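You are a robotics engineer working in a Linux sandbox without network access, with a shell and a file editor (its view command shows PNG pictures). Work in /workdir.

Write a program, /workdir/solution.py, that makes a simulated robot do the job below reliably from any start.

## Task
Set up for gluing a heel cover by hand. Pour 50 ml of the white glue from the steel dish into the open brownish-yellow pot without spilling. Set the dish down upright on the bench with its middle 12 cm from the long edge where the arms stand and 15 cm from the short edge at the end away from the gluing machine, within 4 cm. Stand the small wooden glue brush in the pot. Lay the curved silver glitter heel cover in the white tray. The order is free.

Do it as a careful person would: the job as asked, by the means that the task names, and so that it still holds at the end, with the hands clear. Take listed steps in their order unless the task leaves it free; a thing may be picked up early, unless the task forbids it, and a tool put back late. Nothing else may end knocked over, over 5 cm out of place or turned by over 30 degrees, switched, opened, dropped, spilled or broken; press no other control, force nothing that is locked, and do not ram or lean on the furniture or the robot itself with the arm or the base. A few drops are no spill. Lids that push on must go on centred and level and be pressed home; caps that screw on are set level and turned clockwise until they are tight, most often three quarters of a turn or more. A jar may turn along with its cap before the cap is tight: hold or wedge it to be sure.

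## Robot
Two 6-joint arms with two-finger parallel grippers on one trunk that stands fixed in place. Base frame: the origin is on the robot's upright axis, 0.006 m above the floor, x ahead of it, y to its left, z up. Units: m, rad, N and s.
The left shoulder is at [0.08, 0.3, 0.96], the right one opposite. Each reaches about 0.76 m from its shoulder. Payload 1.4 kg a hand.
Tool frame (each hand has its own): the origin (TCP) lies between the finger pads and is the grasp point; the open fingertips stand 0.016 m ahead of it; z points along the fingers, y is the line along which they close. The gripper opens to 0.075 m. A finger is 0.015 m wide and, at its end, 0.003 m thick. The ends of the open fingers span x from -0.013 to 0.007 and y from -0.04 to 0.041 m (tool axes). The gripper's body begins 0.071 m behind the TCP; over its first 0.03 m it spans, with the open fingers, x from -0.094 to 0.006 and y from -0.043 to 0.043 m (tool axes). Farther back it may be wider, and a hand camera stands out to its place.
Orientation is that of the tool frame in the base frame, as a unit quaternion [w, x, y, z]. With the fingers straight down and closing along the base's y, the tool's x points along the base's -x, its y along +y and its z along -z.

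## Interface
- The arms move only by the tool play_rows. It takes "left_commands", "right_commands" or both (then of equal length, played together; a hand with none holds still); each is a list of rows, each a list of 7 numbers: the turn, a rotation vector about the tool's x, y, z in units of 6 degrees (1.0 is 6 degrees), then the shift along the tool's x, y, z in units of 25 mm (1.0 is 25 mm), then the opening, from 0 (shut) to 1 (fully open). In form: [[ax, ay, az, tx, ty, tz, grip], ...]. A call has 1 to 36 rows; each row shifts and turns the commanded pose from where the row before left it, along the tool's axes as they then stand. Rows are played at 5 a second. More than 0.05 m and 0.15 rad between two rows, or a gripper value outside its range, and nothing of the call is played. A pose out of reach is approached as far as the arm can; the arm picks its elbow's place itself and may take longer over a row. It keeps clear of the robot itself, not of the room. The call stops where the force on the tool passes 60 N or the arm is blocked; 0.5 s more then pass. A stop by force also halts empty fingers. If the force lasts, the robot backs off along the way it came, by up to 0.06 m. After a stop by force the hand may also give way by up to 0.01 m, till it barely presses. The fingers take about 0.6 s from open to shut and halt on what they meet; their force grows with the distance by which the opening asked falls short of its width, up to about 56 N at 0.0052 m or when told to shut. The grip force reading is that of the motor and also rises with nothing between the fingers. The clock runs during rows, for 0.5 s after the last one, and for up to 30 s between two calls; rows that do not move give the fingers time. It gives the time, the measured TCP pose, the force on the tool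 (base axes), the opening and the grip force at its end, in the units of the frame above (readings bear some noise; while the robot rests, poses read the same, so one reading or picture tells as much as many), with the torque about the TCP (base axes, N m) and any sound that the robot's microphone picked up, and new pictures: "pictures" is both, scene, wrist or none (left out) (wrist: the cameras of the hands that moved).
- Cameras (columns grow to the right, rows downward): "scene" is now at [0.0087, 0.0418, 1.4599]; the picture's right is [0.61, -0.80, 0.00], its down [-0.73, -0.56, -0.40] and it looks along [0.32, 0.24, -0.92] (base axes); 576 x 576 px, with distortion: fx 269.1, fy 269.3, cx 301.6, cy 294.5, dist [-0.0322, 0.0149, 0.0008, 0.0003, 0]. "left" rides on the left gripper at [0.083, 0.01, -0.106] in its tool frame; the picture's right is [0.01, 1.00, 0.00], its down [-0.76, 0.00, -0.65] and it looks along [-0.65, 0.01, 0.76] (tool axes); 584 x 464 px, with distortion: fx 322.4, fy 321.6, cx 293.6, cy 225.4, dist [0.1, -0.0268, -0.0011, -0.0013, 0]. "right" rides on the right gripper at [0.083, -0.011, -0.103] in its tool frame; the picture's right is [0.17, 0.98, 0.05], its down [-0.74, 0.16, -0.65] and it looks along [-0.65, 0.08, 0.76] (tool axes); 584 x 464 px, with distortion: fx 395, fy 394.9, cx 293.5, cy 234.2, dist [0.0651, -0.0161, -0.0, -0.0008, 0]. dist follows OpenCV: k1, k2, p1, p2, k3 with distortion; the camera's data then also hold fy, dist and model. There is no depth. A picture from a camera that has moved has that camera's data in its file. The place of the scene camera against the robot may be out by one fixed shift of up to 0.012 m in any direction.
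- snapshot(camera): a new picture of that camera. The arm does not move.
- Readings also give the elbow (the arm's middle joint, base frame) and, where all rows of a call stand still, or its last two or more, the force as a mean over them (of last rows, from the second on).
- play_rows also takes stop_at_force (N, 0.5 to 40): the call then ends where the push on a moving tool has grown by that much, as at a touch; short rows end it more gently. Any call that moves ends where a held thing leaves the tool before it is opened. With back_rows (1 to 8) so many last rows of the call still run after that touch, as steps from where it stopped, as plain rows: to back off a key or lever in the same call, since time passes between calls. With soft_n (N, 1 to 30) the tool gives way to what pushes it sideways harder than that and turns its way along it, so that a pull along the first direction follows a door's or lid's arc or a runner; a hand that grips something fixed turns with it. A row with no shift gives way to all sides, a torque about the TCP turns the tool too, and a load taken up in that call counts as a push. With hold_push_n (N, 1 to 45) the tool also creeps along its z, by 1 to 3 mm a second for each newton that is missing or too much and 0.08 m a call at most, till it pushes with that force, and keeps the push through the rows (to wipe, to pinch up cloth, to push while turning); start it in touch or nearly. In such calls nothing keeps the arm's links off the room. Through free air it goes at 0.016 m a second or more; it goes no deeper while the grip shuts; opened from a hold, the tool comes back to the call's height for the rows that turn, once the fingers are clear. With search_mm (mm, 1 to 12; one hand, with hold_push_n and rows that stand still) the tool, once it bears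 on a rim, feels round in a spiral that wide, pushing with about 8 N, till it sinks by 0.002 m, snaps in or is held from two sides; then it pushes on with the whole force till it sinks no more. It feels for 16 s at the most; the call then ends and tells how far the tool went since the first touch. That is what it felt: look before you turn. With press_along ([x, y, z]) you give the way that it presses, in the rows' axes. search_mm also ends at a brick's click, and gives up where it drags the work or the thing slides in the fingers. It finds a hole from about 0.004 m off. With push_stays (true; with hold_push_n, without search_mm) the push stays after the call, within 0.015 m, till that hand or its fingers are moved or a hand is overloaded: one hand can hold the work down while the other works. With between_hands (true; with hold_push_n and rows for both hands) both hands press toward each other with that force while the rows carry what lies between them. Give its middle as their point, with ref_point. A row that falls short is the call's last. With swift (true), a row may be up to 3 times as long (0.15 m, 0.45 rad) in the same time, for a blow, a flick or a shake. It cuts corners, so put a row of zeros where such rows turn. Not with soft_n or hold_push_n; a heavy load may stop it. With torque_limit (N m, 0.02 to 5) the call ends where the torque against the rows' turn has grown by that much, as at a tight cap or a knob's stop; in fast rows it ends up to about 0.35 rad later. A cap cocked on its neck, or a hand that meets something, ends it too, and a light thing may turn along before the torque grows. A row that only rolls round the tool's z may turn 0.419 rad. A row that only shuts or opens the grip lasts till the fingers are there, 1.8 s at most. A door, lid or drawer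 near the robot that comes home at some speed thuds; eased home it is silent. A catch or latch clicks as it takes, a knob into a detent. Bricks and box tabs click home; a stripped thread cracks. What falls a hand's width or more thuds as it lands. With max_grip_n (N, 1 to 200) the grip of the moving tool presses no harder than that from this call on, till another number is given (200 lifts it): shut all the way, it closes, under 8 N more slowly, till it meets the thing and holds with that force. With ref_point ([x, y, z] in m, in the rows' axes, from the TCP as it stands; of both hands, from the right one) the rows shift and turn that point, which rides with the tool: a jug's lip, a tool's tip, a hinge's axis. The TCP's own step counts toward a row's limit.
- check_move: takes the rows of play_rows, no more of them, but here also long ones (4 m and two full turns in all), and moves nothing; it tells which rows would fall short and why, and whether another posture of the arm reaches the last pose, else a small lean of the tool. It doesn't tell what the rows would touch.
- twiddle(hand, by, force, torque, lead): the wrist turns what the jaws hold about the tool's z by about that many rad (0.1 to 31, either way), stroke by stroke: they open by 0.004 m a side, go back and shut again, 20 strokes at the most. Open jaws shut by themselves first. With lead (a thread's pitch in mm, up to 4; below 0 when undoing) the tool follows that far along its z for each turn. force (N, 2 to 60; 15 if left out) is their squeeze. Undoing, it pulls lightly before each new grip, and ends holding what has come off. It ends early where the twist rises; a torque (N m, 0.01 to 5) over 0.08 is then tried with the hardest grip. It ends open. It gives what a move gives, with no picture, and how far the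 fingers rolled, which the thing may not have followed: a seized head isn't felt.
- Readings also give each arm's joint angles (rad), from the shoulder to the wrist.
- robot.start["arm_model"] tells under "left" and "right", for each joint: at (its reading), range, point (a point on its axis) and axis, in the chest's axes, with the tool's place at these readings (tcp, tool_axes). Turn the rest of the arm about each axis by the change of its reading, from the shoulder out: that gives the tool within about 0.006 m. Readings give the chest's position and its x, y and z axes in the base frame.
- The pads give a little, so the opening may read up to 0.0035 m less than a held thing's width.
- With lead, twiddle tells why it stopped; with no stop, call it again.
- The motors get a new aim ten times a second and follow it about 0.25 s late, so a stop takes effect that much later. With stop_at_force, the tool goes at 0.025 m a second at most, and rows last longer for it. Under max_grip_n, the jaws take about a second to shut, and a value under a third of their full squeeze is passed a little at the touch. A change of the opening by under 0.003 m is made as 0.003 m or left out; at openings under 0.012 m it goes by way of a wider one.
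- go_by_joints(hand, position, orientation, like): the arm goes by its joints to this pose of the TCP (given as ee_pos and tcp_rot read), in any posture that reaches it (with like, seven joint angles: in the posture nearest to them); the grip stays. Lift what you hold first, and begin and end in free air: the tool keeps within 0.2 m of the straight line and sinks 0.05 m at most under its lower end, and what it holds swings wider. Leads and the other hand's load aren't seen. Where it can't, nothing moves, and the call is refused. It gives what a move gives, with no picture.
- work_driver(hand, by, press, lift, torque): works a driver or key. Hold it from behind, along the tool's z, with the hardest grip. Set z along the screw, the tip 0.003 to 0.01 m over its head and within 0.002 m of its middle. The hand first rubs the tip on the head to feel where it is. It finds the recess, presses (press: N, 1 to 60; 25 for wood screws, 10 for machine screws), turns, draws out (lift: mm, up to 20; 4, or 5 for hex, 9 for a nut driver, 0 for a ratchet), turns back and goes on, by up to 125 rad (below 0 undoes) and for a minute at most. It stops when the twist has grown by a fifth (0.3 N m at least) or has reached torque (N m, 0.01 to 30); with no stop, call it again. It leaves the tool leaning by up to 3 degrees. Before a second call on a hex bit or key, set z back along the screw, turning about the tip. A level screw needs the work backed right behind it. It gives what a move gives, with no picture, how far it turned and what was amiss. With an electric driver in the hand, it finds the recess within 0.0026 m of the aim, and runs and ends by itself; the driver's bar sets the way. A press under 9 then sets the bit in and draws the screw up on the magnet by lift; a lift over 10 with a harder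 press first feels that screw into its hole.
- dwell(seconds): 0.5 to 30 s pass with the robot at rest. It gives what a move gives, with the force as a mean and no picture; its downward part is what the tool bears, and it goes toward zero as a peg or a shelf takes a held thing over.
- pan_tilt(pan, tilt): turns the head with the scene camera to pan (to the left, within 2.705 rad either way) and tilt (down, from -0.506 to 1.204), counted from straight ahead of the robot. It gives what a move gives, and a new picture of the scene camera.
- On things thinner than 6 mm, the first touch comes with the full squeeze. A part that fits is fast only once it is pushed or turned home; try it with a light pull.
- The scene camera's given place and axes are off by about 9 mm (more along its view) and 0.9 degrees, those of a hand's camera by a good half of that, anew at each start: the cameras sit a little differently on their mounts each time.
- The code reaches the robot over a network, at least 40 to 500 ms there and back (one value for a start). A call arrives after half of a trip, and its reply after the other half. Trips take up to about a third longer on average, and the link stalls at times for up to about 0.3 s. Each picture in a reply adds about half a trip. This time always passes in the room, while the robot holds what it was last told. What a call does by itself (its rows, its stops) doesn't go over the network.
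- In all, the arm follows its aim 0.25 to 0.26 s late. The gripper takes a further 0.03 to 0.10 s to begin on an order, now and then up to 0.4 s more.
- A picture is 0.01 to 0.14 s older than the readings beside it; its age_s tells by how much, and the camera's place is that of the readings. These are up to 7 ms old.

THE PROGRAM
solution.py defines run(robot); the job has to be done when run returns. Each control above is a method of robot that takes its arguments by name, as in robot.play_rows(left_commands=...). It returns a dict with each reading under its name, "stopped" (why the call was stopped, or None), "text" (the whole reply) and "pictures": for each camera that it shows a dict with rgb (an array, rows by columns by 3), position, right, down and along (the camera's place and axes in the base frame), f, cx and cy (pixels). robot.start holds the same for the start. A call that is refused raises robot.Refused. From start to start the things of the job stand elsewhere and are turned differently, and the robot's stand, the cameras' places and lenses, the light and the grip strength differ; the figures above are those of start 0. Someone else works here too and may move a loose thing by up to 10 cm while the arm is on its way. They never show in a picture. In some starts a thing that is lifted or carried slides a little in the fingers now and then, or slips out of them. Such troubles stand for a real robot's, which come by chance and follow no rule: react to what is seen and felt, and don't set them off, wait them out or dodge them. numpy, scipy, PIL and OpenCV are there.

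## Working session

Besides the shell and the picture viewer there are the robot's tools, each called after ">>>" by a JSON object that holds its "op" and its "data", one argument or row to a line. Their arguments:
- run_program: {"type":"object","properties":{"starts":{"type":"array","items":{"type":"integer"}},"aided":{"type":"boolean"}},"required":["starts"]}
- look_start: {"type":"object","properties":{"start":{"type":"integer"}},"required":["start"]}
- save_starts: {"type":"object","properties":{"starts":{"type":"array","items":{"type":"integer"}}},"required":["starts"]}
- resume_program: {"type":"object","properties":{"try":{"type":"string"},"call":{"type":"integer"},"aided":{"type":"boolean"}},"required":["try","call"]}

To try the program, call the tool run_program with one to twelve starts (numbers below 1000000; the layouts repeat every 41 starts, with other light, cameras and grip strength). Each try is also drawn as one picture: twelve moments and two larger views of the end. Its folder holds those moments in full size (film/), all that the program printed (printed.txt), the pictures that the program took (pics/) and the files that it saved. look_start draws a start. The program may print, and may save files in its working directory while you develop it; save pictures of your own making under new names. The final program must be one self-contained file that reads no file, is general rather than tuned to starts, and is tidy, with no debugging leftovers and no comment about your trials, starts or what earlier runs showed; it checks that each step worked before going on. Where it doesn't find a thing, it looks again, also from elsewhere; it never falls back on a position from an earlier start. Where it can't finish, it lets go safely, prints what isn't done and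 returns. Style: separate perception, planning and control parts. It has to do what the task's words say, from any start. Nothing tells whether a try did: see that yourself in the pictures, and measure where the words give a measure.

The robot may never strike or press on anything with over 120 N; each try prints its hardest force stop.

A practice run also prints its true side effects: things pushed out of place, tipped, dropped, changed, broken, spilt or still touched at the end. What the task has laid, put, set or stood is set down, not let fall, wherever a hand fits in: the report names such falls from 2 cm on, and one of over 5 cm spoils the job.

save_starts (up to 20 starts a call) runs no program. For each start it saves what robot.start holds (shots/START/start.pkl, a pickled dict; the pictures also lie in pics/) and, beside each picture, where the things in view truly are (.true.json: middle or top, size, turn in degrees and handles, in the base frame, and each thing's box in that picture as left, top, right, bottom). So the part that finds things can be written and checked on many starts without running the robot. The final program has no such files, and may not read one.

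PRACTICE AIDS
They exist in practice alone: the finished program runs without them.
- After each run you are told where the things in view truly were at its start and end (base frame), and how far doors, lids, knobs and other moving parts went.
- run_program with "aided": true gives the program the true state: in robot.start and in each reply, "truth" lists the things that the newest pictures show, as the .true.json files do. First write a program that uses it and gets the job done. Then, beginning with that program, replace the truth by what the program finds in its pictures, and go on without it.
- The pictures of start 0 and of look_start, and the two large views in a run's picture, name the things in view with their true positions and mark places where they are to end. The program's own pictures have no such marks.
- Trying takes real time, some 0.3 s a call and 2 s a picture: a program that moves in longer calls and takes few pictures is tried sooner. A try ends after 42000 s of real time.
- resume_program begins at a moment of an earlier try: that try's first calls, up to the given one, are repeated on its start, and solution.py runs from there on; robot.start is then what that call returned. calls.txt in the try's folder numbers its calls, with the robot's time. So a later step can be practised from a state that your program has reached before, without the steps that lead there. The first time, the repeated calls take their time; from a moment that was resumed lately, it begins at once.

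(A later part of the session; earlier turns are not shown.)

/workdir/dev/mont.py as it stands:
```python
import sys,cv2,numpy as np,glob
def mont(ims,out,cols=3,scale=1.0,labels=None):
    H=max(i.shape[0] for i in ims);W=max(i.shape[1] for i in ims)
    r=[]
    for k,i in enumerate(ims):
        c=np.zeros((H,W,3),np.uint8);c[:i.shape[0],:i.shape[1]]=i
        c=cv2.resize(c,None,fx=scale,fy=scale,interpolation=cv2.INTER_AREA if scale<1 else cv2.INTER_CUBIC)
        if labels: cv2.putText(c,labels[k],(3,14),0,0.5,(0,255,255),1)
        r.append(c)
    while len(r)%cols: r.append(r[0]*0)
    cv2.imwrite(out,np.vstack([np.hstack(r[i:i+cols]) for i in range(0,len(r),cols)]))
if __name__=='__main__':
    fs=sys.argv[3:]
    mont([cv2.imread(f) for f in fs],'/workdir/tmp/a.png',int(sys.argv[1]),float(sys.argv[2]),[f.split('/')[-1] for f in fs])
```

```bash
cd /workdir && cat src/90_job.py
```

```text
def required(plan, what):
    if plan is None:
        raise Trouble(f"no way to {what}")
    return plan


class Step:
    """A part of the job.  `do` begins by looking, so that it can be tried again after any mishap."""

    words = ""
    tries = 6

    def __init__(self, work):
        self.work, self.arm = work, work.hand

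    def do(self):
        raise NotImplementedError

    def put_back(self):
        raise NotImplementedError

    def attempt(self):
        """Do the step, and return what kept it from being done, if anything did."""
        for _ in range(self.tries):
            try:
                return self.do()
            except Exception as error:      # whatever went wrong, the hand has to be freed safely
                trouble = error
                self.recover()
            if self.arm.holds or isinstance(trouble, PastMending):
                break
        return trouble

    def recover(self):
        """Put down what the hand still holds, and take it clear."""
        for _ in range(2):
            with suppress(Trouble):
                if self.arm.holds:
                    self.put_back()
                self.arm.load = NO_LOAD
                self.withdraw()

    def withdraw(self):
        arm = self.arm
        rise = self.work.bench.z + 0.12 - arm.goal.p[2]
        if rise > 0.01:
            arm.follow(lifted(arm.model, self.work.room(arm, BRUSH), arm.goal, rise) or arm.goal.raised(0.03))


class LookRound(Step):
    words = "finding the bench, the dish and the pot"
    tries = 3

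    def do(self):
        with suppress(Trouble):     # what is missing is looked for again when it is needed
            self.work.survey(THINGS)
        self.work.calibrate()

    def recover(self):
        """The hands are empty and clear of the bench."""


class LayCover(Step):
    words = "laying the heel cover in the tray"
    origin = None       # where the cover was last taken up, and a pose above that

    def do(self):
        work = self.work
        arm = self.arm = self.choose_arm()
        if self.lies_in_tray() and self.origin:
            return
        work.inspect(arm, COVER)
        plan = required(self.plan(arm), "take the cover to the tray")
        self.pick_up(plan)
        self.let_down(*self.bring_over_tray(plan))
        if not self.lies_in_tray():
            raise Trouble("the cover doesn't show in the tray")

    def plan(self, arm):
        work = self.work
        cover, tray = work.locate(COVER), work.locate(TRAY)
        return plan_cover(arm.model, work.room(arm, partner_rests=True), cover, tray)

    def choose_arm(self):
        work = self.work
        plans = {arm: self.plan(arm) for arm in (work.hand, work.other)}
        best = cheapest([plan and (plan.cost + 0.3 * (arm is not self.arm), arm) for arm, plan in plans.items()])
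        arm = best[1] if best else self.arm
        if arm is work.other and not arm.model.offset.any():
            work.watch_pot()
        work.rest(work.partner(arm))
        return arm

    def lies_in_tray(self):
        view = self.work.inspect(self.arm, TRAY)
        return cover_share(view, self.work.places[TRAY], self.work.bench.scale) > 0.19

    def pick_up(self, plan):
        work, arm = self.work, self.arm
        arm.grip = FOLD_OPENING
        arm.travel(work.room(arm), plan.grasp.raised(0.045))
        above = lifted(arm.model, work.room(arm), plan.grasp, FOLD_LIFT)
        grasp = work.land_at(arm, COVER, plan.grasp)
        self.origin = grasp, above
        arm.press_evenly(FOLD_PRESS)
        arm.set_grip(0.0, step=0.01)
        arm.follow(grasp.raised(0.02), above, speed=0.08)
        if not arm.holds:
            raise Trouble("the cover slides away under the fingers")
        arm.load = FOLD_LOAD

    def bring_over_tray(self, plan):
        """Hold the cover over the tray; return the pose for letting go and one clear above it."""
        work, arm = self.work, self.arm
        confirmed = False
        for _ in range(4):
            tray, room = work.places[TRAY], work.room(arm)
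            release = required(plan_laying(arm.model, room, tray, plan.flip, plan.pitch), "reach into the tray")[1]
            above = lifted(arm.model, room, release, FOLD_LIFT, FOLD_LOAD)
            arm.travel(room, above)
            try:
                return work.home_in(arm, TRAY, release, lambda pose: pose.shifted(0.7 * (above.p - release.p))), above
            except Moved:
                if confirmed:       # the cover merely hides too much of it
                    work.places[TRAY] = tray
                    return release, above
            arm.follow(above)
            work.inspect(arm, TRAY)
            confirmed = apart(tray.p, work.places[TRAY].p) < 0.015
        raise Trouble("the tray keeps moving")

    def let_down(self, release, above):
        arm = self.arm
        if not arm.holds:
            raise Trouble("the cover has slipped out of the fingers")
        arm.touch_down(release, 0.01)
        arm.follow(arm.goal.raised(0.006))
        arm.set_grip(laying_opening(release), step=0.022)
        arm.load = NO_LOAD
        arm.follow(above, speed=0.08)

    def put_back(self):
        self.withdraw()
        self.arm.travel(self.work.room(self.arm), self.origin[1])
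        self.let_down(*self.origin)


class DishStep(Step):
    """What the steps with the dish have in common."""

    def room(self):
        return self.work.room(self.arm, DISH)

    def pick_up(self, plan_use=None):
        work, arm = self.work, self.arm
        grasp = required(plan_dish(arm.model, self.room(), work.places[DISH], plan_use), "handle the dish")[1]
        arm.grip = WALL_OPENING
        arm.travel(work.room(arm), backed_off(grasp, 0.07))
        grasp = work.home_in(arm, DISH, grasp, lambda pose: backed_off(pose, 0.055), lambda pose: backed_off(pose, 0.03))
        arm.follow(grasp, speed=0.04)
        arm.settle(0.0015)
        self.in_hand = work.places[DISH].carried(arm.pose.inverse())
        arm.set_grip(0.0, step=0.007)
        arm.follow(grasp.raised(0.025), speed=0.04)
        arm.settle(0.005)
        self.check_hold()

    def measure_hold(self):
        """See how the dish sits in the fingers."""
        tool = self.arm.pose
        if not self.arm.holds:
            raise Trouble("the dish is not in the hand")
        dish = VesselFinder(self.arm.look()).find_held(self.in_hand.carried(tool), tool.to_world(WALL_POINT), tool.R[:, 1])
        self.in_hand = dish.carried(tool.inverse())

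    def check_hold(self):
        self.measure_hold()
        if hold_depth(self.in_hand) < LEAST_HOLD:
            raise Trouble("the dish has slid in the fingers")

    def carry(self, end, check=None):
        """Lift the dish and take it level to a pose, with a check before it goes on its way."""
        path = level_carry(self.arm.model, self.room(), self.in_hand, self.arm.goal, end)
        self.arm.follow(path[0], speed=0.06, spin=0.35)
        if check:
            check()
        self.arm.follow(path[1:], end, speed=0.07, spin=0.35)

    def set_down(self, spot):
        work, arm = self.work, self.arm

        def release():
            return required(plan_set_down(arm.model, self.room(), self.in_hand, arm.goal, spot), "set the dish down")[1]

        if apart(arm.goal.p, release().p) > 0.015:
            self.carry(release().raised(0.03))
        self.measure_hold()
        arm.touch_down(release(), 0.035)
        work.places[DISH] = self.in_hand.carried(arm.pose).but(axis=UP)
        arm.set_grip(WALL_OPENING, step=0.01)
        arm.follow(backed_off(arm.pose, 0.045), speed=0.05)
        self.withdraw()

    def put_back(self):
        here = self.in_hand.carried(self.arm.goal).p
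        for spot in sorted((self.work.bench.goal, self.work.places[DISH].foot), key=lambda spot: apart(spot, here)):
            with suppress(Trouble):
                if self.arm.holds:
                    self.set_down(spot)


class PourGlue(DishStep):
    """The dish is its own measure: its tilt sets how much stays in it, its level tells how much has left."""

    words = "pouring 50 ml of glue into the pot"
    poured = 0.0        # ml in the pot
    total = None        # ml in the dish and the pot together
    tipped = False      # since the dish's level was last read

    def do(self):
        self.take_stock()
        if self.poured < POUR_ML - POUR_SHORT:
            self.pour_from(self.work.places[DISH], self.total - POUR_ML)
            self.take_stock()
        if self.poured < POUR_ML - POUR_SHORT:
            raise Trouble(f"only about {self.poured:.0f} ml are in the pot")
        if self.poured > POUR_ML + 2 * POUR_SHORT:
            raise PastMending(f"about {self.poured:.0f} ml are in the pot")

    def take_stock(self):
        """Read the level in the standing dish."""
        self.work.rest(self.work.other)
        self.work.inspect(self.arm, DISH)
        content = self.work.places[DISH].content()
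        if self.tipped:
            drop = self.total - content
            self.poured = drop + np.clip(self.poured - drop, -4, 4) / 2
        self.total, self.tipped = content + self.poured, False

    def pour_from(self, dish, keep):
        """Take up the dish, pour till so many ml are left in it, and set it down."""
        work, arm = self.work, self.arm
        work.watch_pot()
        eye, most = work.other.model.camera(work.other.pose).p, tilt_keeping(dish, keep - 5)
        self.pot, self.tilt, self.tilt_error = work.places[POT], 0.0, 0.0

        def plan(in_hand):
            return plan_pour(arm.model, self.room(), in_hand, self.pot, most, eye)

        self.pick_up(plan)
        self.pour = required(plan(self.in_hand), "pour from the dish")
        self.carry(pour_pose(self.in_hand, self.pour, self.pot, 0.0).raised(UNAIMED_RISE), self.check_hold)
        arm.settle()
        self.check_hold()
        try:
            self.line_up(max(tilt_keeping(dish, dish.content()) - radians(10), 0.0))
            self.meter(dish, keep)
        finally:
            if arm.holds:
                self.tip(0.0, spin=0.3, wait=2.0)
        self.set_down(work.bench.goal)

    def line_up(self, tilt):
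        """Bring the lip over the pot, at a tilt at which nothing runs yet."""
        self.tip(tilt, spin=0.15, rise=UNAIMED_RISE)
        self.tipping_lag = self.arm.lag         # enough to let the dish sink onto the pot
        self.arm.settle()
        if not self.aim(reach=0.045, most=0.07):
            raise Trouble("the dish doesn't show beside the pot")
        self.tip(tilt, spin=0.15)
        self.arm.settle()
        self.aim(most=0.008)

    def meter(self, dish, keep):
        arm, missing, self.tipped = self.arm, POUR_ML - self.poured, True
        for spare in [ml for ml in (32, 18, 8) if ml < missing - 5] + [3, 0]:
            opening = arm.opening
            tilt = angle_between(arm.pose.R @ self.in_hand.axis, UP) + self.tilt_error
            arm.allow_for(self.tipping_lag)
            self.tip(self.tilt + max(tilt_keeping(dish, keep + spare) - tilt, 0), spin=0.06, wait=1.0 if spare else 3.0)
            self.poured, self.tipping_lag = POUR_ML - spare, (self.tipping_lag + arm.lag) / 2
            if opening - arm.opening > 0.0006:
                self.check_hold()
            self.aim()

    def tip(self, tilt, spin, wait=0.0, rise=0.0):
        tilts, self.tilt = np.linspace(self.tilt, tilt, 10)[1:], tilt
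        self.arm.follow([pour_pose(self.in_hand, self.pour, self.pot, angle).raised(rise) for angle in tilts],
                        speed=0.04, spin=spin, wait=wait)

    def aim(self, reach=0.02, most=0.002):
        """See the dish and the pot in one picture and mend the aim, by so much at most; return whether they show."""
        pot, dish = self.work.places[POT], self.in_hand.carried(self.arm.pose)
        expected = dish.shifted(pot.p - self.pot.p).but(level=None)
        view = self.work.check_pot(expected.hull(0.006))
        seen = VesselFinder(view).find_afar(expected, reach)
        if seen is None or seen.support < 0.65:
            return False
        miss = expected.p - seen.p
        self.pot = self.pot.shifted(miss * most / max(np.linalg.norm(miss), most))
        tilt = angle_between(dish.axis, UP)
        read = self.tipped and read_tilt(view, seen.but(axis=dish.axis))
        if read and read > radians(31):     # before that, too little of the floor is bare
            error = max(read - tilt, -0.018)        # the dish can sag in the fingers, but hardly rise
            self.tilt_error += 0.7 * np.clip(error - self.tilt_error, -0.04, 0.12)
        return True


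class PlaceDish(DishStep):
    words = "setting the dish down by the bench's corner"

    def do(self):
        self.work.rest(self.work.other)
        if not self.stands_at_goal():
            self.pick_up()
            self.set_down(self.work.bench.goal)
            if not self.stands_at_goal():
                raise Trouble("the dish stands too far from its place")

    def stands_at_goal(self):
        self.work.inspect(self.arm, DISH)
        return apart(self.work.places[DISH].p, self.work.bench.goal) < 0.03


class StandBrush(Step):
    words = "standing the brush in the pot"

    def do(self):
        work = self.work
        work.rest(work.other)
        before = self.look_into_pot()
        self.fetch()
        self.stand()
        work.rest(work.other)
        if changed_share(before, self.look_into_pot()) < 0.02:
            del work.places[BRUSH]
            raise Trouble("the brush doesn't show in the pot")

    def look_into_pot(self):
        return VesselFinder(self.work.inspect(self.arm, POT)).opening(self.work.places[POT])

    def fetch(self):
        work, arm = self.work, self.arm
        for _ in range(3):
            work.inspect(arm, BRUSH)
            plan = required(plan_brush(arm.model, work.room(arm, BRUSH), work.places[BRUSH], work.places[POT]),
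                            "take the brush to the pot")
            self.pick_up(plan.grasp)
            if plan.stopover is None:
                return
            self.lay_down(plan.stopover)
        raise Trouble("no hold on the brush lets it be stood up")

    def pick_up(self, planned):
        work, arm = self.work, self.arm
        arm.grip = BRUSH_OPENING
        arm.travel(work.room(arm), planned.raised(0.04))
        above = lifted(arm.model, work.room(arm, BRUSH), planned, BRUSH_LIFT)
        grasp = work.land_at(arm, BRUSH, planned)
        along = work.places[BRUSH].R[:, 0]      # across it, the fingers centre the brush themselves
        self.origin = grasp.shifted(along * (along @ (arm.pose.p - grasp.p)))
        self.in_hand = self.origin.inverse() @ work.places[BRUSH]
        arm.set_grip(0.0, step=0.013)
        if not 0.003 < arm.opening < 0.014:
            arm.set_grip(BRUSH_OPENING)
            raise Trouble("the fingers missed the brush")
        del work.places[BRUSH]
        arm.load = brush_load(self.in_hand, work.bench.scale)
        arm.follow(above, speed=0.08)

    def lay_down(self, release):
        work, arm = self.work, self.arm
        arm.travel(work.room(arm), release.raised(0.04))
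        arm.touch_down(release, 0.025)
        work.places[BRUSH], arm.load = arm.pose @ self.in_hand, NO_LOAD
        arm.set_grip(BRUSH_OPENING, step=0.013)
        self.withdraw()

    def bring_over_pot(self):
        """Hold the brush upright over the pot, as seen from just beside; return the pose for letting go."""
        work, arm = self.work, self.arm
        for _ in range(4):
            pot, room = work.places[POT], work.room(arm)
            release = required(plan_standing(arm.model, room, pot, self.in_hand), "stand the brush up")[1]
            arm.travel(room, plan_glance(arm.model, room, over_rim(release, pot), arm.load))
            arm.settle(0.003)
            if not work.sight(arm, POT):
                work.inspect(arm, POT)
            release = release.shifted(work.places[POT].p - pot.p)
            above = over_rim(release, pot)
            if apart(pot.p, work.places[POT].p) < 0.015 and min(map(arm.model.slack, (release, above))) > 0.04:
                arm.travel(work.room(arm), above)
                return release
        raise Trouble("the brush can't be brought over the pot")

    def stand(self):
        work, arm = self.work, self.arm
        doubted = None
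        for _ in range(3):
            release, pot = self.bring_over_pot(), work.places[POT]
            arm.settle(0.003)
            arm.follow(release.raised(0.03), speed=0.06)
            seen = VesselFinder(arm.look()).find(pot, 0.015)
            if seen and apart(seen.p, pot.p) < 0.015 or doubted and apart(doubted.p, pot.p) < 0.01:
                return self.let_go(release)
            doubted = pot
            arm.follow(over_rim(release, pot), speed=0.06)
        raise Trouble("the pot keeps moving")

    def let_go(self, release):
        arm = self.arm
        if not arm.holds:
            raise Trouble("the brush has slipped out of the fingers")
        arm.touch_down(release, 0.002)
        arm.set_grip(BRUSH_OPENING, step=0.009)
        arm.load = NO_LOAD
        arm.follow(release.shifted(UP * 0.025 - release.R[:, 2] * 0.04), speed=0.06)
        self.work.places[BRUSH] = release @ self.in_hand

    def put_back(self):
        arm, pot = self.arm, self.work.places[POT]
        rise = pot.centre[2] + BRUSH_LENGTH - arm.goal.p[2]
        if rise > 0 and apart(arm.goal.p, pot.p) < 0.06:
            arm.follow(arm.goal.raised(rise), speed=0.05)
        self.lay_down(self.origin)


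def run(robot):
    work = Workplace(robot)
    lost = LookRound(work).attempt()
    for step in (LayCover(work), PourGlue(work), PlaceDish(work), StandBrush(work)):
        trouble = lost or ("a hand is not free" if work.hand.holds or work.other.holds else step.attempt())
        print(f"Not done: {step.words}: {trouble}." if trouble else f"Done: {step.words}.")
    for arm in (work.other, work.hand):
        with suppress(Trouble):
            if not arm.holds:
                work.rest(arm)
```

```bash
cd /workdir && cat src/80_scene.py src/70_arm.py
```

```text
# =============================================================================
# The job
# =============================================================================
THINGS = (DISH, POT, COVER, BRUSH, TRAY)
HEAD_TURNS = [(-0.2, 1.0), (-0.55, 0.9), (0.2, 1.1)]     # pan and tilt
# How large each thing is, and from how far a hand's camera looks at it.
LOOKS = {DISH: (0.06, 0.21), POT: (0.065, 0.24), COVER: (0.08, 0.27), BRUSH: (0.065, 0.25), TRAY: (0.09, 0.34)}


class Workplace:
    """Keeps what is known of the bench and its things, and looks to keep it true."""

    def __init__(self, robot):
        self.link = Link(robot)
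        self.hand, self.other = Arm(self.link, "right"), Arm(self.link, "left")
        self.bench = None
        self.places = {}                    # a Vessel or a Pose for each thing that is on the bench
        self.head_shift = np.zeros(3)       # brings the head camera into line with the hand's

    def partner(self, arm):
        return self.other if arm is self.hand else self.hand

    def room(self, arm, *without, partner_rests=False):
        """What an arm has to keep clear of."""
        still = self.partner(arm)
        balls = still.model.balls(plan_rest(still.model) if partner_rests else still.pose, still.opening)
        as_read = balls + np.r_[arm.model.offset - still.model.offset, 0]       # the robot's own guard goes by these
        places = {thing: place for thing, place in self.places.items() if thing not in without}
        return Room(self.bench, places, np.vstack([balls, as_read]))

    def rest(self, arm):
        if arm.goal.gap(plan_rest(arm.model))[0] > 0.03:
            arm.travel(self.room(arm), plan_rest(arm.model))

    def head_view(self, pan, tilt):
        view = View(self.link.call("pan_tilt", pan=pan, tilt=tilt)["pictures"]["scene"])
        view.hide(box_corners(TRUNK) + heading(0) * 0.012)
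        view.hide_balls(np.vstack([self.hand.balls, self.other.balls]))
        view.pose = view.pose.shifted(self.head_shift)
        return view

    def find(self, view, thing, anywhere=False):
        """Where a view shows a thing, or None."""
        known = None if anywhere else self.places.get(thing)
        if isinstance(thing, Pattern):
            return find_flat(view, self.bench, thing, known)
        close = known and VesselFinder(view).find_again(known)
        support = close.support if close else 0.0
        farther = support < 0.8 and find_vessel(view, self.bench, thing, known and known.p)
        if farther and farther.support > support + 0.03:
            return farther
        return close if support > 0.65 else None

    def note(self, view, thing, place):
        """Keep a place; a vessel stands upright, and on the bench if its size tells its distance badly."""
        if isinstance(place, Vessel):
            place = place.but(axis=UP)
            if np.linalg.norm(place.centre - view.pose.p) > 0.6:
                place.centre = view.at_height(place.centre, self.bench.z + place.height)
        self.places[thing] = place

    def sight(self, arm, thing):
        """Look for a thing from where a hand is, and return the view if it is there.

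        A vessel also serves as a plumb line for the arm.
        """
        view = arm.look(calibrate=True)
        view.hide_balls(self.partner(arm).balls)
        place = self.find(view, thing)
        if place is None:
            return None
        if isinstance(place, Vessel):
            if angle_between(place.axis, UP) > radians(12):
                return None
            place = place.carried(view.pose.inverse())
            arm.model.learn_upright(arm.pose, view.pose.R @ place.axis)
            view.pose = arm.model.camera(arm.pose)
            place = place.carried(view.pose)
        self.note(view, thing, place)
        return view

    def face(self, arm, target, radius, distance):
        if not arm.holds:
            arm.grip = FULL_OPENING
        arm.travel(self.room(arm), plan_look(arm.model, self.room(arm), target, radius, distance))

    def inspect(self, arm, thing, distance=None):
        """Measure a thing's place with a hand's camera, and return the view."""
        radius, usual = LOOKS[thing]
        for _ in range(3):
            expected = self.locate(thing).p
            self.face(arm, expected, radius, distance or usual)
            view = self.sight(arm, thing)
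            if view and apart(expected, self.places[thing].p) < 0.15 * (distance or usual):
                return view
            if view is None:
                with suppress(Trouble):
                    self.face(arm, expected, radius + 0.06, 0.42)
                if not self.sight(arm, thing):
                    self.survey([thing])
        raise Trouble(f"the {thing.name} can't be made out from close by")

    def locate(self, thing):
        if thing not in self.places:
            self.survey([thing])
        return self.places[thing]

    def survey(self, things):
        """Find things with the head camera, or else with the hands' cameras along the bench."""
        self.rest(self.other)
        self.rest(self.hand)
        missing = list(things)
        for view in self.overviews():
            for thing in list(missing):
                place = self.find(view, thing, anywhere=True)
                if place is not None:
                    self.note(view, thing, place)
                    missing.remove(thing)
            if not missing:
                return
        raise Trouble(f"the {missing[0].name} is not to be found")

    def overviews(self):
        for pan, tilt in HEAD_TURNS:
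            view = self.head_view(pan, tilt)
            self.bench = self.bench or find_bench(view)
            if self.bench:
                yield view
        if self.bench is None:
            raise Trouble("the bench is not to be found")
        for arm, along in ((self.other, (-0.65, -0.8)), (self.hand, (-0.5, -0.25))):
            for x in along:
                with suppress(Trouble):
                    self.face(arm, self.bench.frame.to_world([x, 0.13, 0]), 0.06, 0.42)
                yield arm.look()
            self.rest(arm)

    def calibrate(self):
        """Measure the workplace's size, and the head camera's error, by two looks at the dish."""
        hand, rough, pot, sights = self.hand, self.locate(DISH), self.locate(POT), []
        for distance in (0.42, 0.21):
            view = self.inspect(hand, DISH, distance)
            sights.append((hand.read_pose, self.places[DISH].centre - view.pose.p))
        far, near = (hand.model.camera(hand.model.as_true(pose)).p for pose, _ in sights)
        apparent = sights[0][1] - sights[1][1]
        size = np.clip((near - far) @ apparent / (apparent @ apparent), 0.95, 1.05)
        weight = 0.4 if np.linalg.norm(near - far - apparent) < 0.035 else 0.0      # else it was moved meanwhile
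        scale = self.bench.scale * size ** weight
        dish = self.places[DISH].rescaled(scale, near)
        if apart(dish.p, rough.p) > 0.03:       # it may have been moved since the head saw it
            self.survey([DISH])
            rough = min(rough, self.places[DISH], key=lambda seen: apart(seen.p, dish.p))
        shift = dish.foot - rough.foot
        self.head_shift = shift if apart(dish.p, rough.p) < 0.06 else shift * UP
        self.bench = Bench(self.bench.frame.shifted(self.head_shift), scale)
        self.places = {thing: place.shifted(self.head_shift) for thing, place in self.places.items()}
        self.places.update({DISH: dish, POT: pot.shifted(self.head_shift).but(scale=scale)})

    def home_in(self, arm, thing, goal, *stages):
        """Near a goal at a thing by stages, looking at each, and return the goal as corrected."""
        for stage in stages:
            for _ in range(4):
                arm.follow(stage(goal))
                arm.settle(0.003)
                before = self.places[thing]
                if not self.sight(arm, thing) or apart(before.p, self.places[thing].p) > 0.03:
                    raise Moved(f"the {thing.name} is not where it was")
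                now = self.places[thing]
                goal = now @ before.inverse() @ goal if isinstance(now, Pose) else goal.shifted(now.p - before.p)
                if goal.gap(arm.pose)[1] > 0.35:
                    raise Moved(f"the {thing.name} has turned")
                if np.linalg.norm(now.p - before.p) < 0.005:
                    break
        return goal

    def land_at(self, arm, thing, grasp):
        """Set the fingertips on the bench at a flat thing; what they feel corrects the arm's height."""
        for _ in range(3):
            grasp = self.home_in(arm, thing, grasp, lambda pose: pose.raised(0.03))
            if not arm.touch_down(grasp, 0.03):
                raise Trouble("the fingers don't find the bench")
            error = arm.pose.p[2] - grasp.p[2]
            arm.model.offset = arm.model.offset - UP * error
            if abs(error) < 0.005:
                break
        return grasp

    def watch_pot(self):
        """Measure the pot, have the other hand watch it, and bring what the two see into line."""
        hand, other = self.hand, self.other
        self.inspect(hand, POT)
        known = self.places[POT]
        self.rest(hand)
        other.grip = FULL_OPENING
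        other.travel(self.room(other), plan_watch(other.model, self.room(other), known))
        if not self.sight(other, POT):
            raise Moved("the pot doesn't show to the other hand")
        error, self.places[POT] = known.p - self.places[POT].p, known
        if np.linalg.norm(error) > 0.03:
            self.inspect(hand, POT)
            if apart(known.p, self.places[POT].p) > 0.02:
                raise Moved("the pot is not where it was")
        other.model.offset = other.model.offset + error
        self.places[POT] = known

    def check_pot(self, in_front):
        """A view from the watching hand, in which the pot has to stand where it stood."""
        view, known = self.other.look(), self.places[POT]
        view.hide_balls(self.hand.balls)
        clear = copy.deepcopy(view)
        clear.hide(in_front)
        if VesselFinder(clear).support(known) < 0.58:
            self.note(view, POT, find_vessel(view, self.bench, POT, known.p) or known)
            raise Moved("the pot is not where it was")
        return view


# =============================================================================
# Control
# =============================================================================
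ROW_TIME, ROW_TURN, ROW_SHIFT, MOST_ROWS = 0.2, radians(6), 0.025, 36
BEARING_LAG = 0.012     # friction alone doesn't hold a hand so far above its command
BEARING_FORCE = 13.0    # nor does it add so much to the force


class Link:
    """The robot's controls, with the latest readings kept."""

    def __init__(self, robot):
        self.robot, self.readings = robot, dict(robot.start)

    def call(self, control, **arguments):
        try:
            reply = getattr(self.robot, control)(**arguments)
        except self.robot.Refused as refusal:
            raise Trouble(f"the robot refused {control}: {refusal}") from refusal
        self.readings.update(reply)
        return reply


def paced(poses, speed, spin):
    """One pose a row along a path, easing in and out of the given top speeds."""
    gaps = [a.gap(b) for a, b in zip(poses, poses[1:])]
    times = np.r_[0, np.cumsum([max(distance / speed, angle / spin, 1e-6) for distance, angle in gaps])]
    count = math.ceil(times[-1] / ROW_TIME + 1.0)
    pace = np.minimum(np.minimum(np.arange(count), np.arange(count)[::-1]) * 0.5 + 0.5, 1.0)
    places = np.interp(np.cumsum(pace) / pace.sum() * times[-1], times, np.arange(len(poses)))
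    legs = np.minimum(places.astype(int), len(poses) - 2)
    return [poses[leg].toward(poses[leg + 1], place - leg) for leg, place in zip(legs, places)]


class Arm:
    """Moves one arm through true poses and reads its sensors."""

    def __init__(self, link, side):
        self.link, self.side = link, side
        start = link.readings
        self.aim = self.read_pose           # the commanded pose
        self.trim = np.zeros(3)             # added to commands, against friction and sag
        self.grip = self.opening            # the commanded opening
        self.load = NO_LOAD                 # balls (tool axes) round what hangs from the fingers
        camera = View(start["pictures"].get(side) or link.call("snapshot", camera=side)["pictures"][side])
        camera.pose = self.aim.inverse() @ camera.pose
        self.model = ArmModel(Kinematics(start["arm_model"][side], np.array(start["chest position"])), camera)
        self.camera_shifts = []

    def reading(self, name):
        return self.link.readings[f"{self.side}_{name}"]

    @property
    def read_pose(self):
        return Pose(np.array(self.reading("ee_pos"), float),
                    Rotation.from_quat(np.roll(self.reading("tcp_rot"), -1)).as_matrix())

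    @property
    def pose(self):
        return self.model.as_true(self.read_pose)

    @property
    def goal(self):
        """The true pose that was last asked for."""
        return self.model.as_true(self.aim).shifted(-self.trim)

    @property
    def lag(self):
        """How far the hand stays above the commanded pose."""
        return self.read_pose.p[2] - self.aim.p[2]

    @property
    def opening(self):
        return self.reading("grip_width")

    @property
    def holds(self):
        """Whether the fingers are shut on something."""
        return self.grip == 0 and self.opening > 0.0012

    @property
    def balls(self):
        return self.model.balls(self.pose, self.opening)

    def play(self, aims):
        """Send one row for each commanded pose."""
        for first in range(0, len(aims), MOST_ROWS):
            rows = []
            for aim in aims[first:first + MOST_ROWS]:
                step, self.aim = self.aim.inverse() @ aim, aim
                rows.append(np.r_[turn_vector(step.R) / ROW_TURN, step.p / ROW_SHIFT,
                                  np.clip(self.grip / FULL_OPENING, 0, 1)].tolist())
            reply = self.link.call("play_rows", **{f"{self.side}_commands": rows})
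            if reply["stopped"] or "out of reach" in reply["text"]:
                self.model.berth += 0.008 * ("robot's body" in reply["text"])
                self.stay()
                raise Trouble(f"the {self.side} arm stopped: {reply['stopped'] or 'out of reach'}")

    def stay(self):
        """Make the present pose the commanded one."""
        self.aim, self.trim = self.read_pose, np.zeros(3)
        with suppress(Trouble):
            self.link.call("go_by_joints", hand=self.side, position=self.reading("ee_pos"),
                           orientation=self.reading("tcp_rot"), like=self.reading("joint angles"))

    def follow(self, *paths, speed=0.1, spin=0.5, wait=0.0):
        """Go along paths (each a pose or a list of poses), slowing down between them."""
        paths = [[path] if isinstance(path, Pose) else path for path in paths]
        for share in (0.7, 0.5, 0.0):
            if min(self.model.slack(pose.shifted(self.trim)) for path in paths for pose in path) < 0.02:
                self.trim = self.trim * share
        aims = [self.aim]
        for path in paths:
            aims += paced([aims[-1]] + [self.model.as_read(pose.shifted(self.trim)) for pose in path], speed, spin)
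        if min(map(self.model.kinematics.slack, aims[1:])) < min(self.model.kinematics.slack(self.aim), 0):
            raise Trouble(f"a move is out of the {self.side} arm's reach")
        self.play(aims[1:] + aims[-1:] * round(wait / ROW_TIME))

    def travel(self, room, goal):
        """Go to a pose through free air."""
        route = plan_route(self.model, room, self.goal, goal, max(self.opening, self.grip), self.load)
        self.trim = np.zeros(3)
        self.follow(route, speed=0.22, spin=0.7)

    def settle(self, within=0.002):
        """Take up what friction and sag have left of the way to the goal."""
        goal = self.goal
        for _ in range(3):
            miss = goal.p - self.pose.p
            trims = [self.trim + share * miss for share in (0.85, 0.4)]
            trims = [t for t in trims if np.linalg.norm(t) < 0.045 and self.model.slack(goal.shifted(t)) > 0.02]
            if np.linalg.norm(miss) < within or not trims:
                return
            self.trim = trims[0]
            self.follow(goal, speed=0.05)

    def allow_for(self, lag):
        """Have later moves make up for so much lag."""
        self.trim = self.trim * FLAT - UP * lag

    def touch_down(self, pose, beyond):
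        """Sink to a pose, and at most so far beyond it; return whether the hand has come to bear on something."""
        self.follow(pose.raised(0.016), speed=0.05)
        self.settle()
        free = self.reading("ft_force")[2]
        while self.pose.p[2] > pose.p[2] - beyond:
            height = self.pose.p[2]
            step = np.clip(BEARING_LAG + 0.002 - self.lag, 0.005, min(0.012, height - pose.p[2] + beyond + 0.005))
            self.follow(self.goal.raised(-step), speed=0.025)
            held_up = self.lag > BEARING_LAG and height - self.pose.p[2] < 0.3 * step
            if held_up or self.reading("ft_force")[2] > free + BEARING_FORCE:
                self.trim = np.zeros(3)
                self.follow(Pose(self.pose.p - UP * 0.004, pose.R))
                return True
        return False

    def press_evenly(self, depth):
        """Press down, and lean sideways till both fingertips bear alike."""
        self.follow(self.goal.raised(-depth), speed=0.04)
        moments = []
        while len(moments) < 12 and (len(moments) < 3 or abs(np.mean(moments[-3:])) > 0.07):
            moments.append(self.pose.R[:, 0] @ self.reading("moment"))
            lean = turn(self.pose.R[:, 0] * np.clip(0.045 * moments[-1], -0.018, 0.018))
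            self.follow(self.goal.turned(lean, self.goal.to_world(FOLD_POINT)))

    def set_grip(self, opening, step=FULL_OPENING):
        """Open or shut the fingers, in steps if it has to be gentle."""
        count = max(1, math.ceil(abs(opening - self.grip) / step))
        for self.grip in np.linspace(self.grip, opening, count + 1)[1:]:
            self.play([self.aim])
        self.play([self.aim])

    def look(self, calibrate=False):
        """A view from the hand's camera, at its true pose and with the hand masked."""
        view = View(self.link.call("snapshot", camera=self.side)["pictures"][self.side])
        view.pose = self.pose @ self.model.mount
        if calibrate and self.opening > 0.045 and len(self.camera_shifts) < 5:
            shift = camera_offset(view, self.pose, self.opening)
            if shift is not None:
                self.camera_shifts.append(shift)
                self.model.camera_shift = np.median(self.camera_shifts, axis=0)
        view.pose = self.model.camera(self.pose)
        for hull in self.model.hand_hulls(self.opening):
            view.hide(self.pose.to_world(hull))
        view.hide_balls(carried_balls(self.pose, self.load))
        return view
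```

```bash
cd /workdir && cat dev/t_share.py; cat dev/t_tilt.py; cat dev/v_prof.py; cat dev/lib.py; ls runs | tail -50
```

```text
from lib import *
import os,re
ims=[]
for d in sorted(glob.glob('/workdir/runs/0[12]*/trace.txt')):
    r=d.split('/')[-2]; p=f'/workdir/tmp/c_{r}.pkl'
    if not os.path.exists(p):
        L=load(r); pickle.dump([(int(l[1:4]),{k:L[int(l[1:4])][1][k] for k in ('pictures','pose','hidden','balls','bench','places')}) for l in open(d) if 'cover share' in l],open(p,'wb'))
    rows=pickle.load(open(p,'rb'))
    for i,o in rows[:1]+rows[1:][-1:]:
        v=logview(o); b=Bench(Pose(*o['bench'][0]),o['bench'][1]); t=find_flat(v,b,TRAY,Pose(*o['places']['tray']))
        if t is None: continue
        ch=Chart(v,t.raised(-.027),(-.1,.1),(-.06,.06),.001); im=sample(v.rgb,v.project(ch.points))[:120,:200,::-1].copy()
        cv2.putText(im,f'{r[1:3]}_{r[9:]}:{i} {cover_share(v,t,b.scale):.2f}',(2,12),0,.45,(0,0,255),1); ims.append(im); print(f'{r[1:3]}_{r[9:]}:{i}={cover_share(v,t,b.scale):.2f}',end=' ')
ims=ims[-48:]
while len(ims)%6: ims.append(ims[0]*0)
cv2.imwrite('/workdir/tmp/a.png',np.vstack([np.hstack(ims[k:k+6]) for k in range(0,len(ims),6)]))
from v_prof import *
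import re
fs=lib.find_shore; C=[]; M=[]
def spy(*a): C.append(fs(*a)); return C[-1]
lib.find_shore=spy
m0=Chart.match
def m1(*a,**k): M.append(m0(*a,**k)); return M[-1]
Chart.match=m1
for r in sys.argv[1:]:
    out=[]
    for _,i,v,d,f in gather([r]):
        C.clear(); t=read_tilt(v,f.but(axis=d.axis))
        out.append(f'{np.degrees(angle_between(d.axis,UP)):.1f}/{t and np.degrees(t-angle_between(d.axis,UP)).round(1)}({max(C)[0]*1000:.0f} {M[-1].size:.2f} {M[-1].score:.2f})')
    lev=None
    for l in open(f'/workdir/runs/{r}/trace.txt'):
        if 'note dish' in l: lev=float(re.search(r'lev ([\d.]+)',l)[1])
        if 'poured stock' in l and int(l[1:4])>i: break
    d=d.but(level=lev/1e3); print(r[1:],*out[-6:],'-> lev',np.degrees(tilt_keeping(d,d.content())-angle_between(d.axis,UP)).round(1),f'ml {d.content():.1f} gauge {d.capacity(t,GLUE_HEAD) if t else 0:.1f}')
from lib import *
import lib, os
def gather(runs):
    out=[]
    for r in runs:
        p=f'/workdir/tmp/g_{r}.pkl'
        if not os.path.exists(p):
            L=load(r); T=open(f'/workdir/runs/{r}/trace.txt').read().split('\n'); rows=[]
            for i in [int(l[1:4]) for l in T if 'aim off' in l and 'tilt [0.' not in l]:
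                o=L[i][1]; v=logview(o); d=ves(o['in_hand']).carried(Pose(*o['tools']['right'])).but(level=None)
                f=VesselFinder(v).find_afar(d,.04)
                if f: rows.append((r,i,{k:o[k] for k in ('pictures','pose','hidden','balls','places')},dict(d.__dict__,shape='dish'),dict(f.__dict__,shape='dish')))
            pickle.dump(rows,open(p,'wb'))
        out+=[(r,i,logview(o),ves(d),ves(f)) for r,i,o,d,f in pickle.load(open(p,'rb'))]
    return out
if __name__=='__main__':
    fe=lib.find_edge; C=[]
    def spy(*a): C.append((*fe(*a),a[0])); return C[-1][:2]
    lib.find_edge=spy
    ims=[]
    for r,i,v,d,f in gather(sys.argv[1:]):
        C.clear(); read_tilt(v,f.but(axis=d.axis)); ch=Chart(v,C[3][2].frame,(-.04,.04),(-.025,.025),.0004)
        t=ch.tone-np.median(ch.tone,axis=(0,1)); im=np.vstack([np.clip(128+t[...,k]*g,0,255) for k,g in ((0,250),(1,1500),(2,1500))]).astype(np.uint8)
        im=cv2.resize(im,None,fx=.75,fy=.6); im=cv2.cvtColor(im,cv2.COLOR_GRAY2BGR); cv2.putText(im,f'{r[1:3]}{r[8:]}:{i}',(2,12),0,.4,(0,0,255),1); ims.append(im)
    while len(ims)%10: ims.append(ims[0]*0)
    cv2.imwrite('/workdir/tmp/a.png',np.vstack([np.hstack(ims[k:k+10]) for k in range(0,len(ims),10)]))
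import glob,pickle,json,sys,time
import numpy as np
np.set_printoptions(precision=4, suppress=True, linewidth=170)
for f in sorted(glob.glob('/workdir/src/[0-9]*.py')): exec(compile(open(f).read(),f,'exec'))
from mont import mont
def toolpose(o,h):
    l=o.get('last',o); q=l[h+'_tcp_rot']
    return Pose(np.array(l[h+'_ee_pos']),Rotation.from_quat([*q[1:],q[0]]).as_matrix())
def truth(s): return {t['name']:t for t in json.load(open(f'/workdir/shots/{s%41}/pics/000_scene.true.json'))['things']}
def load(r): return pickle.load(open(glob.glob(f'/workdir/runs/{r}')[0]+'/log.pkl','rb'))
def draw(view,vs,up=None,k=2,crop=None):
    im=cv2.resize(view.rgb[...,::-1],None,fx=k,fy=k,interpolation=cv2.INTER_CUBIC); P=[]
    for v in vs:
        if v is None: continue
        e=v.edges(view.pose.p); px,n=v.trace(view,e); P.append(px)
        for p,kk in zip(px[::2],e[::2,0]): cv2.circle(im,tuple(((p+.5)*k-.5).round().astype(int)),1,[(0,255,0),(255,255,0),(255,0,0),(255,0,255),(0,0,255)][int(kk)],-1)
    if crop and P:
        P=np.vstack(P); c=(P.min(0)+P.max(0))/2*k; w=int(np.ptp(P,axis=0).max()*k*1.2); im=cv2.resize(cv2.getRectSubPix(im,(w,w),tuple(map(float,c.round()))),(crop,crop),interpolation=cv2.INTER_AREA)
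    elif crop: im=cv2.resize(im,(crop,crop),interpolation=cv2.INTER_AREA)
    return im
def true_bench(s):
    b=truth(s)['bench back strip']; u=-heading(radians(b['yaw']))
    return Bench(Pose(np.array(b['top'])+u*b['size'][0]*(.5+.05/1.32)-np.cross(UP,u)*(b['size'][1]/2+.017),np.c_[u,np.cross(UP,u),UP]),b['size'][0]/1.32)
def poly(im,view,P,col,k=2):
    cv2.polylines(im,[((view.project(P)+.5)*k-.5).round().astype(np.int32)],False,col,1)
def outl(im,view,pat,pose,s,col=(0,255,0),k=2): poly(im,view,pose.to_world(np.c_[np.array(pat.outline)*s,np.zeros(len(pat.outline))]),col,k)
def true_places(s,T=None):
    T=T or truth(s); b=true_bench(s); P={}
    for sh,nm in ((DISH,'steel glue dish'),(POT,'yellow glue pot')): P[sh]=Vessel(sh,b.scale,np.r_[T[nm]['centre'][:2],b.z+sh.height*b.scale],level=.022 if sh is DISH else None)
    for pat,nm in ((BRUSH,'glue brush'),(TRAY,'white work tray')): P[pat]=Pose(np.r_[T[nm]['centre'][:2],b.z+pat.height*b.scale],turn_z(radians(T[nm]['yaw'])))
    c=T['long glitter heel cover']; oc=np.array(c['own_corners']); P[COVER]=Pose(np.r_[c['centre'][:2],b.z+.001],turn_z(bearing(oc[2]-oc[1])))
    return b,P
def ves(d):
    v=Vessel(DISH if d['shape']=='dish' else POT,d['scale'],d['centre'],d['axis'],d['level']); return v
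def logview(o):
    c,p=next(iter(o['pictures'].items())); v=View(p); v.pose=Pose(*o['pose']); v.hidden=np.unpackbits(o['hidden']).reshape(v.hidden.shape)*np.uint8(255); v.cam=c
    if c=='left': v.hide_balls(o['balls'])
    return v
def mm(v): return (np.asarray(v)*1000).round(1)
import os; exec(os.environ.get('SET',''))
def rebuild(L,i):
    from t_park import Fake
    o=L[i][1]; w=Workplace(Fake(L[0][1])); w.link.readings.update(o['last']); w.bench=Bench(Pose(*o['bench'][0]),o['bench'][1])
    N={t.name:t for t in THINGS}; w.places={N[k]:ves(p) if isinstance(p,dict) else Pose(*p) for k,p in o['places'].items()}
    for a in (w.hand,w.other):
        T=Pose(*o['tools'][a.side]); r=a.read_pose; a.model.offset=T.p-r.p; a.aim=r; a.grip=a.opening
        sw=bearing(r.to_world(a.model.kinematics.wrist)-a.model.kinematics.base); a.model.droop=turn_z(-sw)@turn_vector(r.R@T.R.T)
    return w
014_start7
015_start3
016_start10
016_start19
016_start25
016_start44
017_start29
018_start16
018_start29
018_start44
018_start7
019_start16
019_start29
019_start44
019_start7
020_start21
020_start22
020_start23
020_start28
020_start30
020_start36
020_start37
020_start5
021_start28
022_start1
022_start14
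022_start26
022_start32
022_start35
022_start64
022_start69
022_start78
023_start11
023_start13
023_start15
023_start17
023_start18
023_start2
023_start4
023_start8
023_start9
024_start2
024_start20
024_start24
024_start27
024_start31
024_start33
024_start34
024_start38
024_start39
```

```bash
cd /workdir/dev && export OMP_NUM_THREADS=1 && time python t_share.py
```

```text
14_12:9=0.02 14_12:55=0.37 14_25:9=0.02 14_25:59=0.35 14_3:9=0.04 14_3:102=0.04 14_7:9=0.01 14_7:57=0.32 16_10:9=0.03 16_10:61=0.37 16_19:9=0.03 16_19:88=0.34 16_25:9=0.02 16_25:80=0.42 16_44:9=0.04 16_44:68=0.37 18_16:10=0.03 18_16:152=0.03 18_44:9=0.04 18_44:58=0.42 18_7:9=0.01 18_7:59=0.35 19_16:9=0.03 19_16:66=0.51 19_29:9=0.06 19_29:112=0.53 19_44:9=0.04 19_44:58=0.39 19_7:9=0.01 19_7:59=0.38 20_21:9=0.02 20_21:68=0.39 20_22:16=0.04 20_22:76=0.45 20_23:9=0.03 20_23:68=0.36 20_28:14=0.01 20_28:60=0.40 20_30:9=0.02 20_30:70=0.42 20_36:9=0.03 20_36:72=0.39 20_37:9=0.01 20_5:9=0.03 20_5:61=0.48 22_1:15=0.03 22_1:64=0.41 22_14:9=0.02 22_14:72=0.26 22_26:14=0.01 22_32:9=0.01 22_32:59=0.42 22_35:9=0.00 22_35:55=0.44 22_64:9=0.03 22_64:51=0.41 22_69:17=0.02 22_69:70=0.38 22_78:9=0.00 22_78:74=0.28 23_11:9=0.02 23_11:54=0.35 23_13:9=0.03 23_13:56=0.50 23_15:9=0.01 23_15:73=0.41 23_17:9=0.02 23_17:113=0.34 23_18:11=0.03 23_18:74=0.40 23_2:9=0.02 23_2:68=0.41 23_4:9=0.02 23_4:67=0.36 23_8:9=0.01 23_8:70=0.38 23_9:14=0.01 23_9:55=0.44 24_2:9=0.03 24_2:83=0.44 24_20:11=0.02 24_20:96=0.28 24_24:9=0.01 24_24:71=0.22 24_27:9=0.03 24_27:74=0.33 24_31:9=0.02 24_31:85=0.33 24_33:9=0.02 24_33:59=0.37 24_34:13=0.02 24_34:73=0.35 24_38:9=0.00 24_38:62=0.31 24_39:9=0.03 24_39:54=0.53 
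real	0m26.728s
user	0m25.661s
sys	0m0.907s
```

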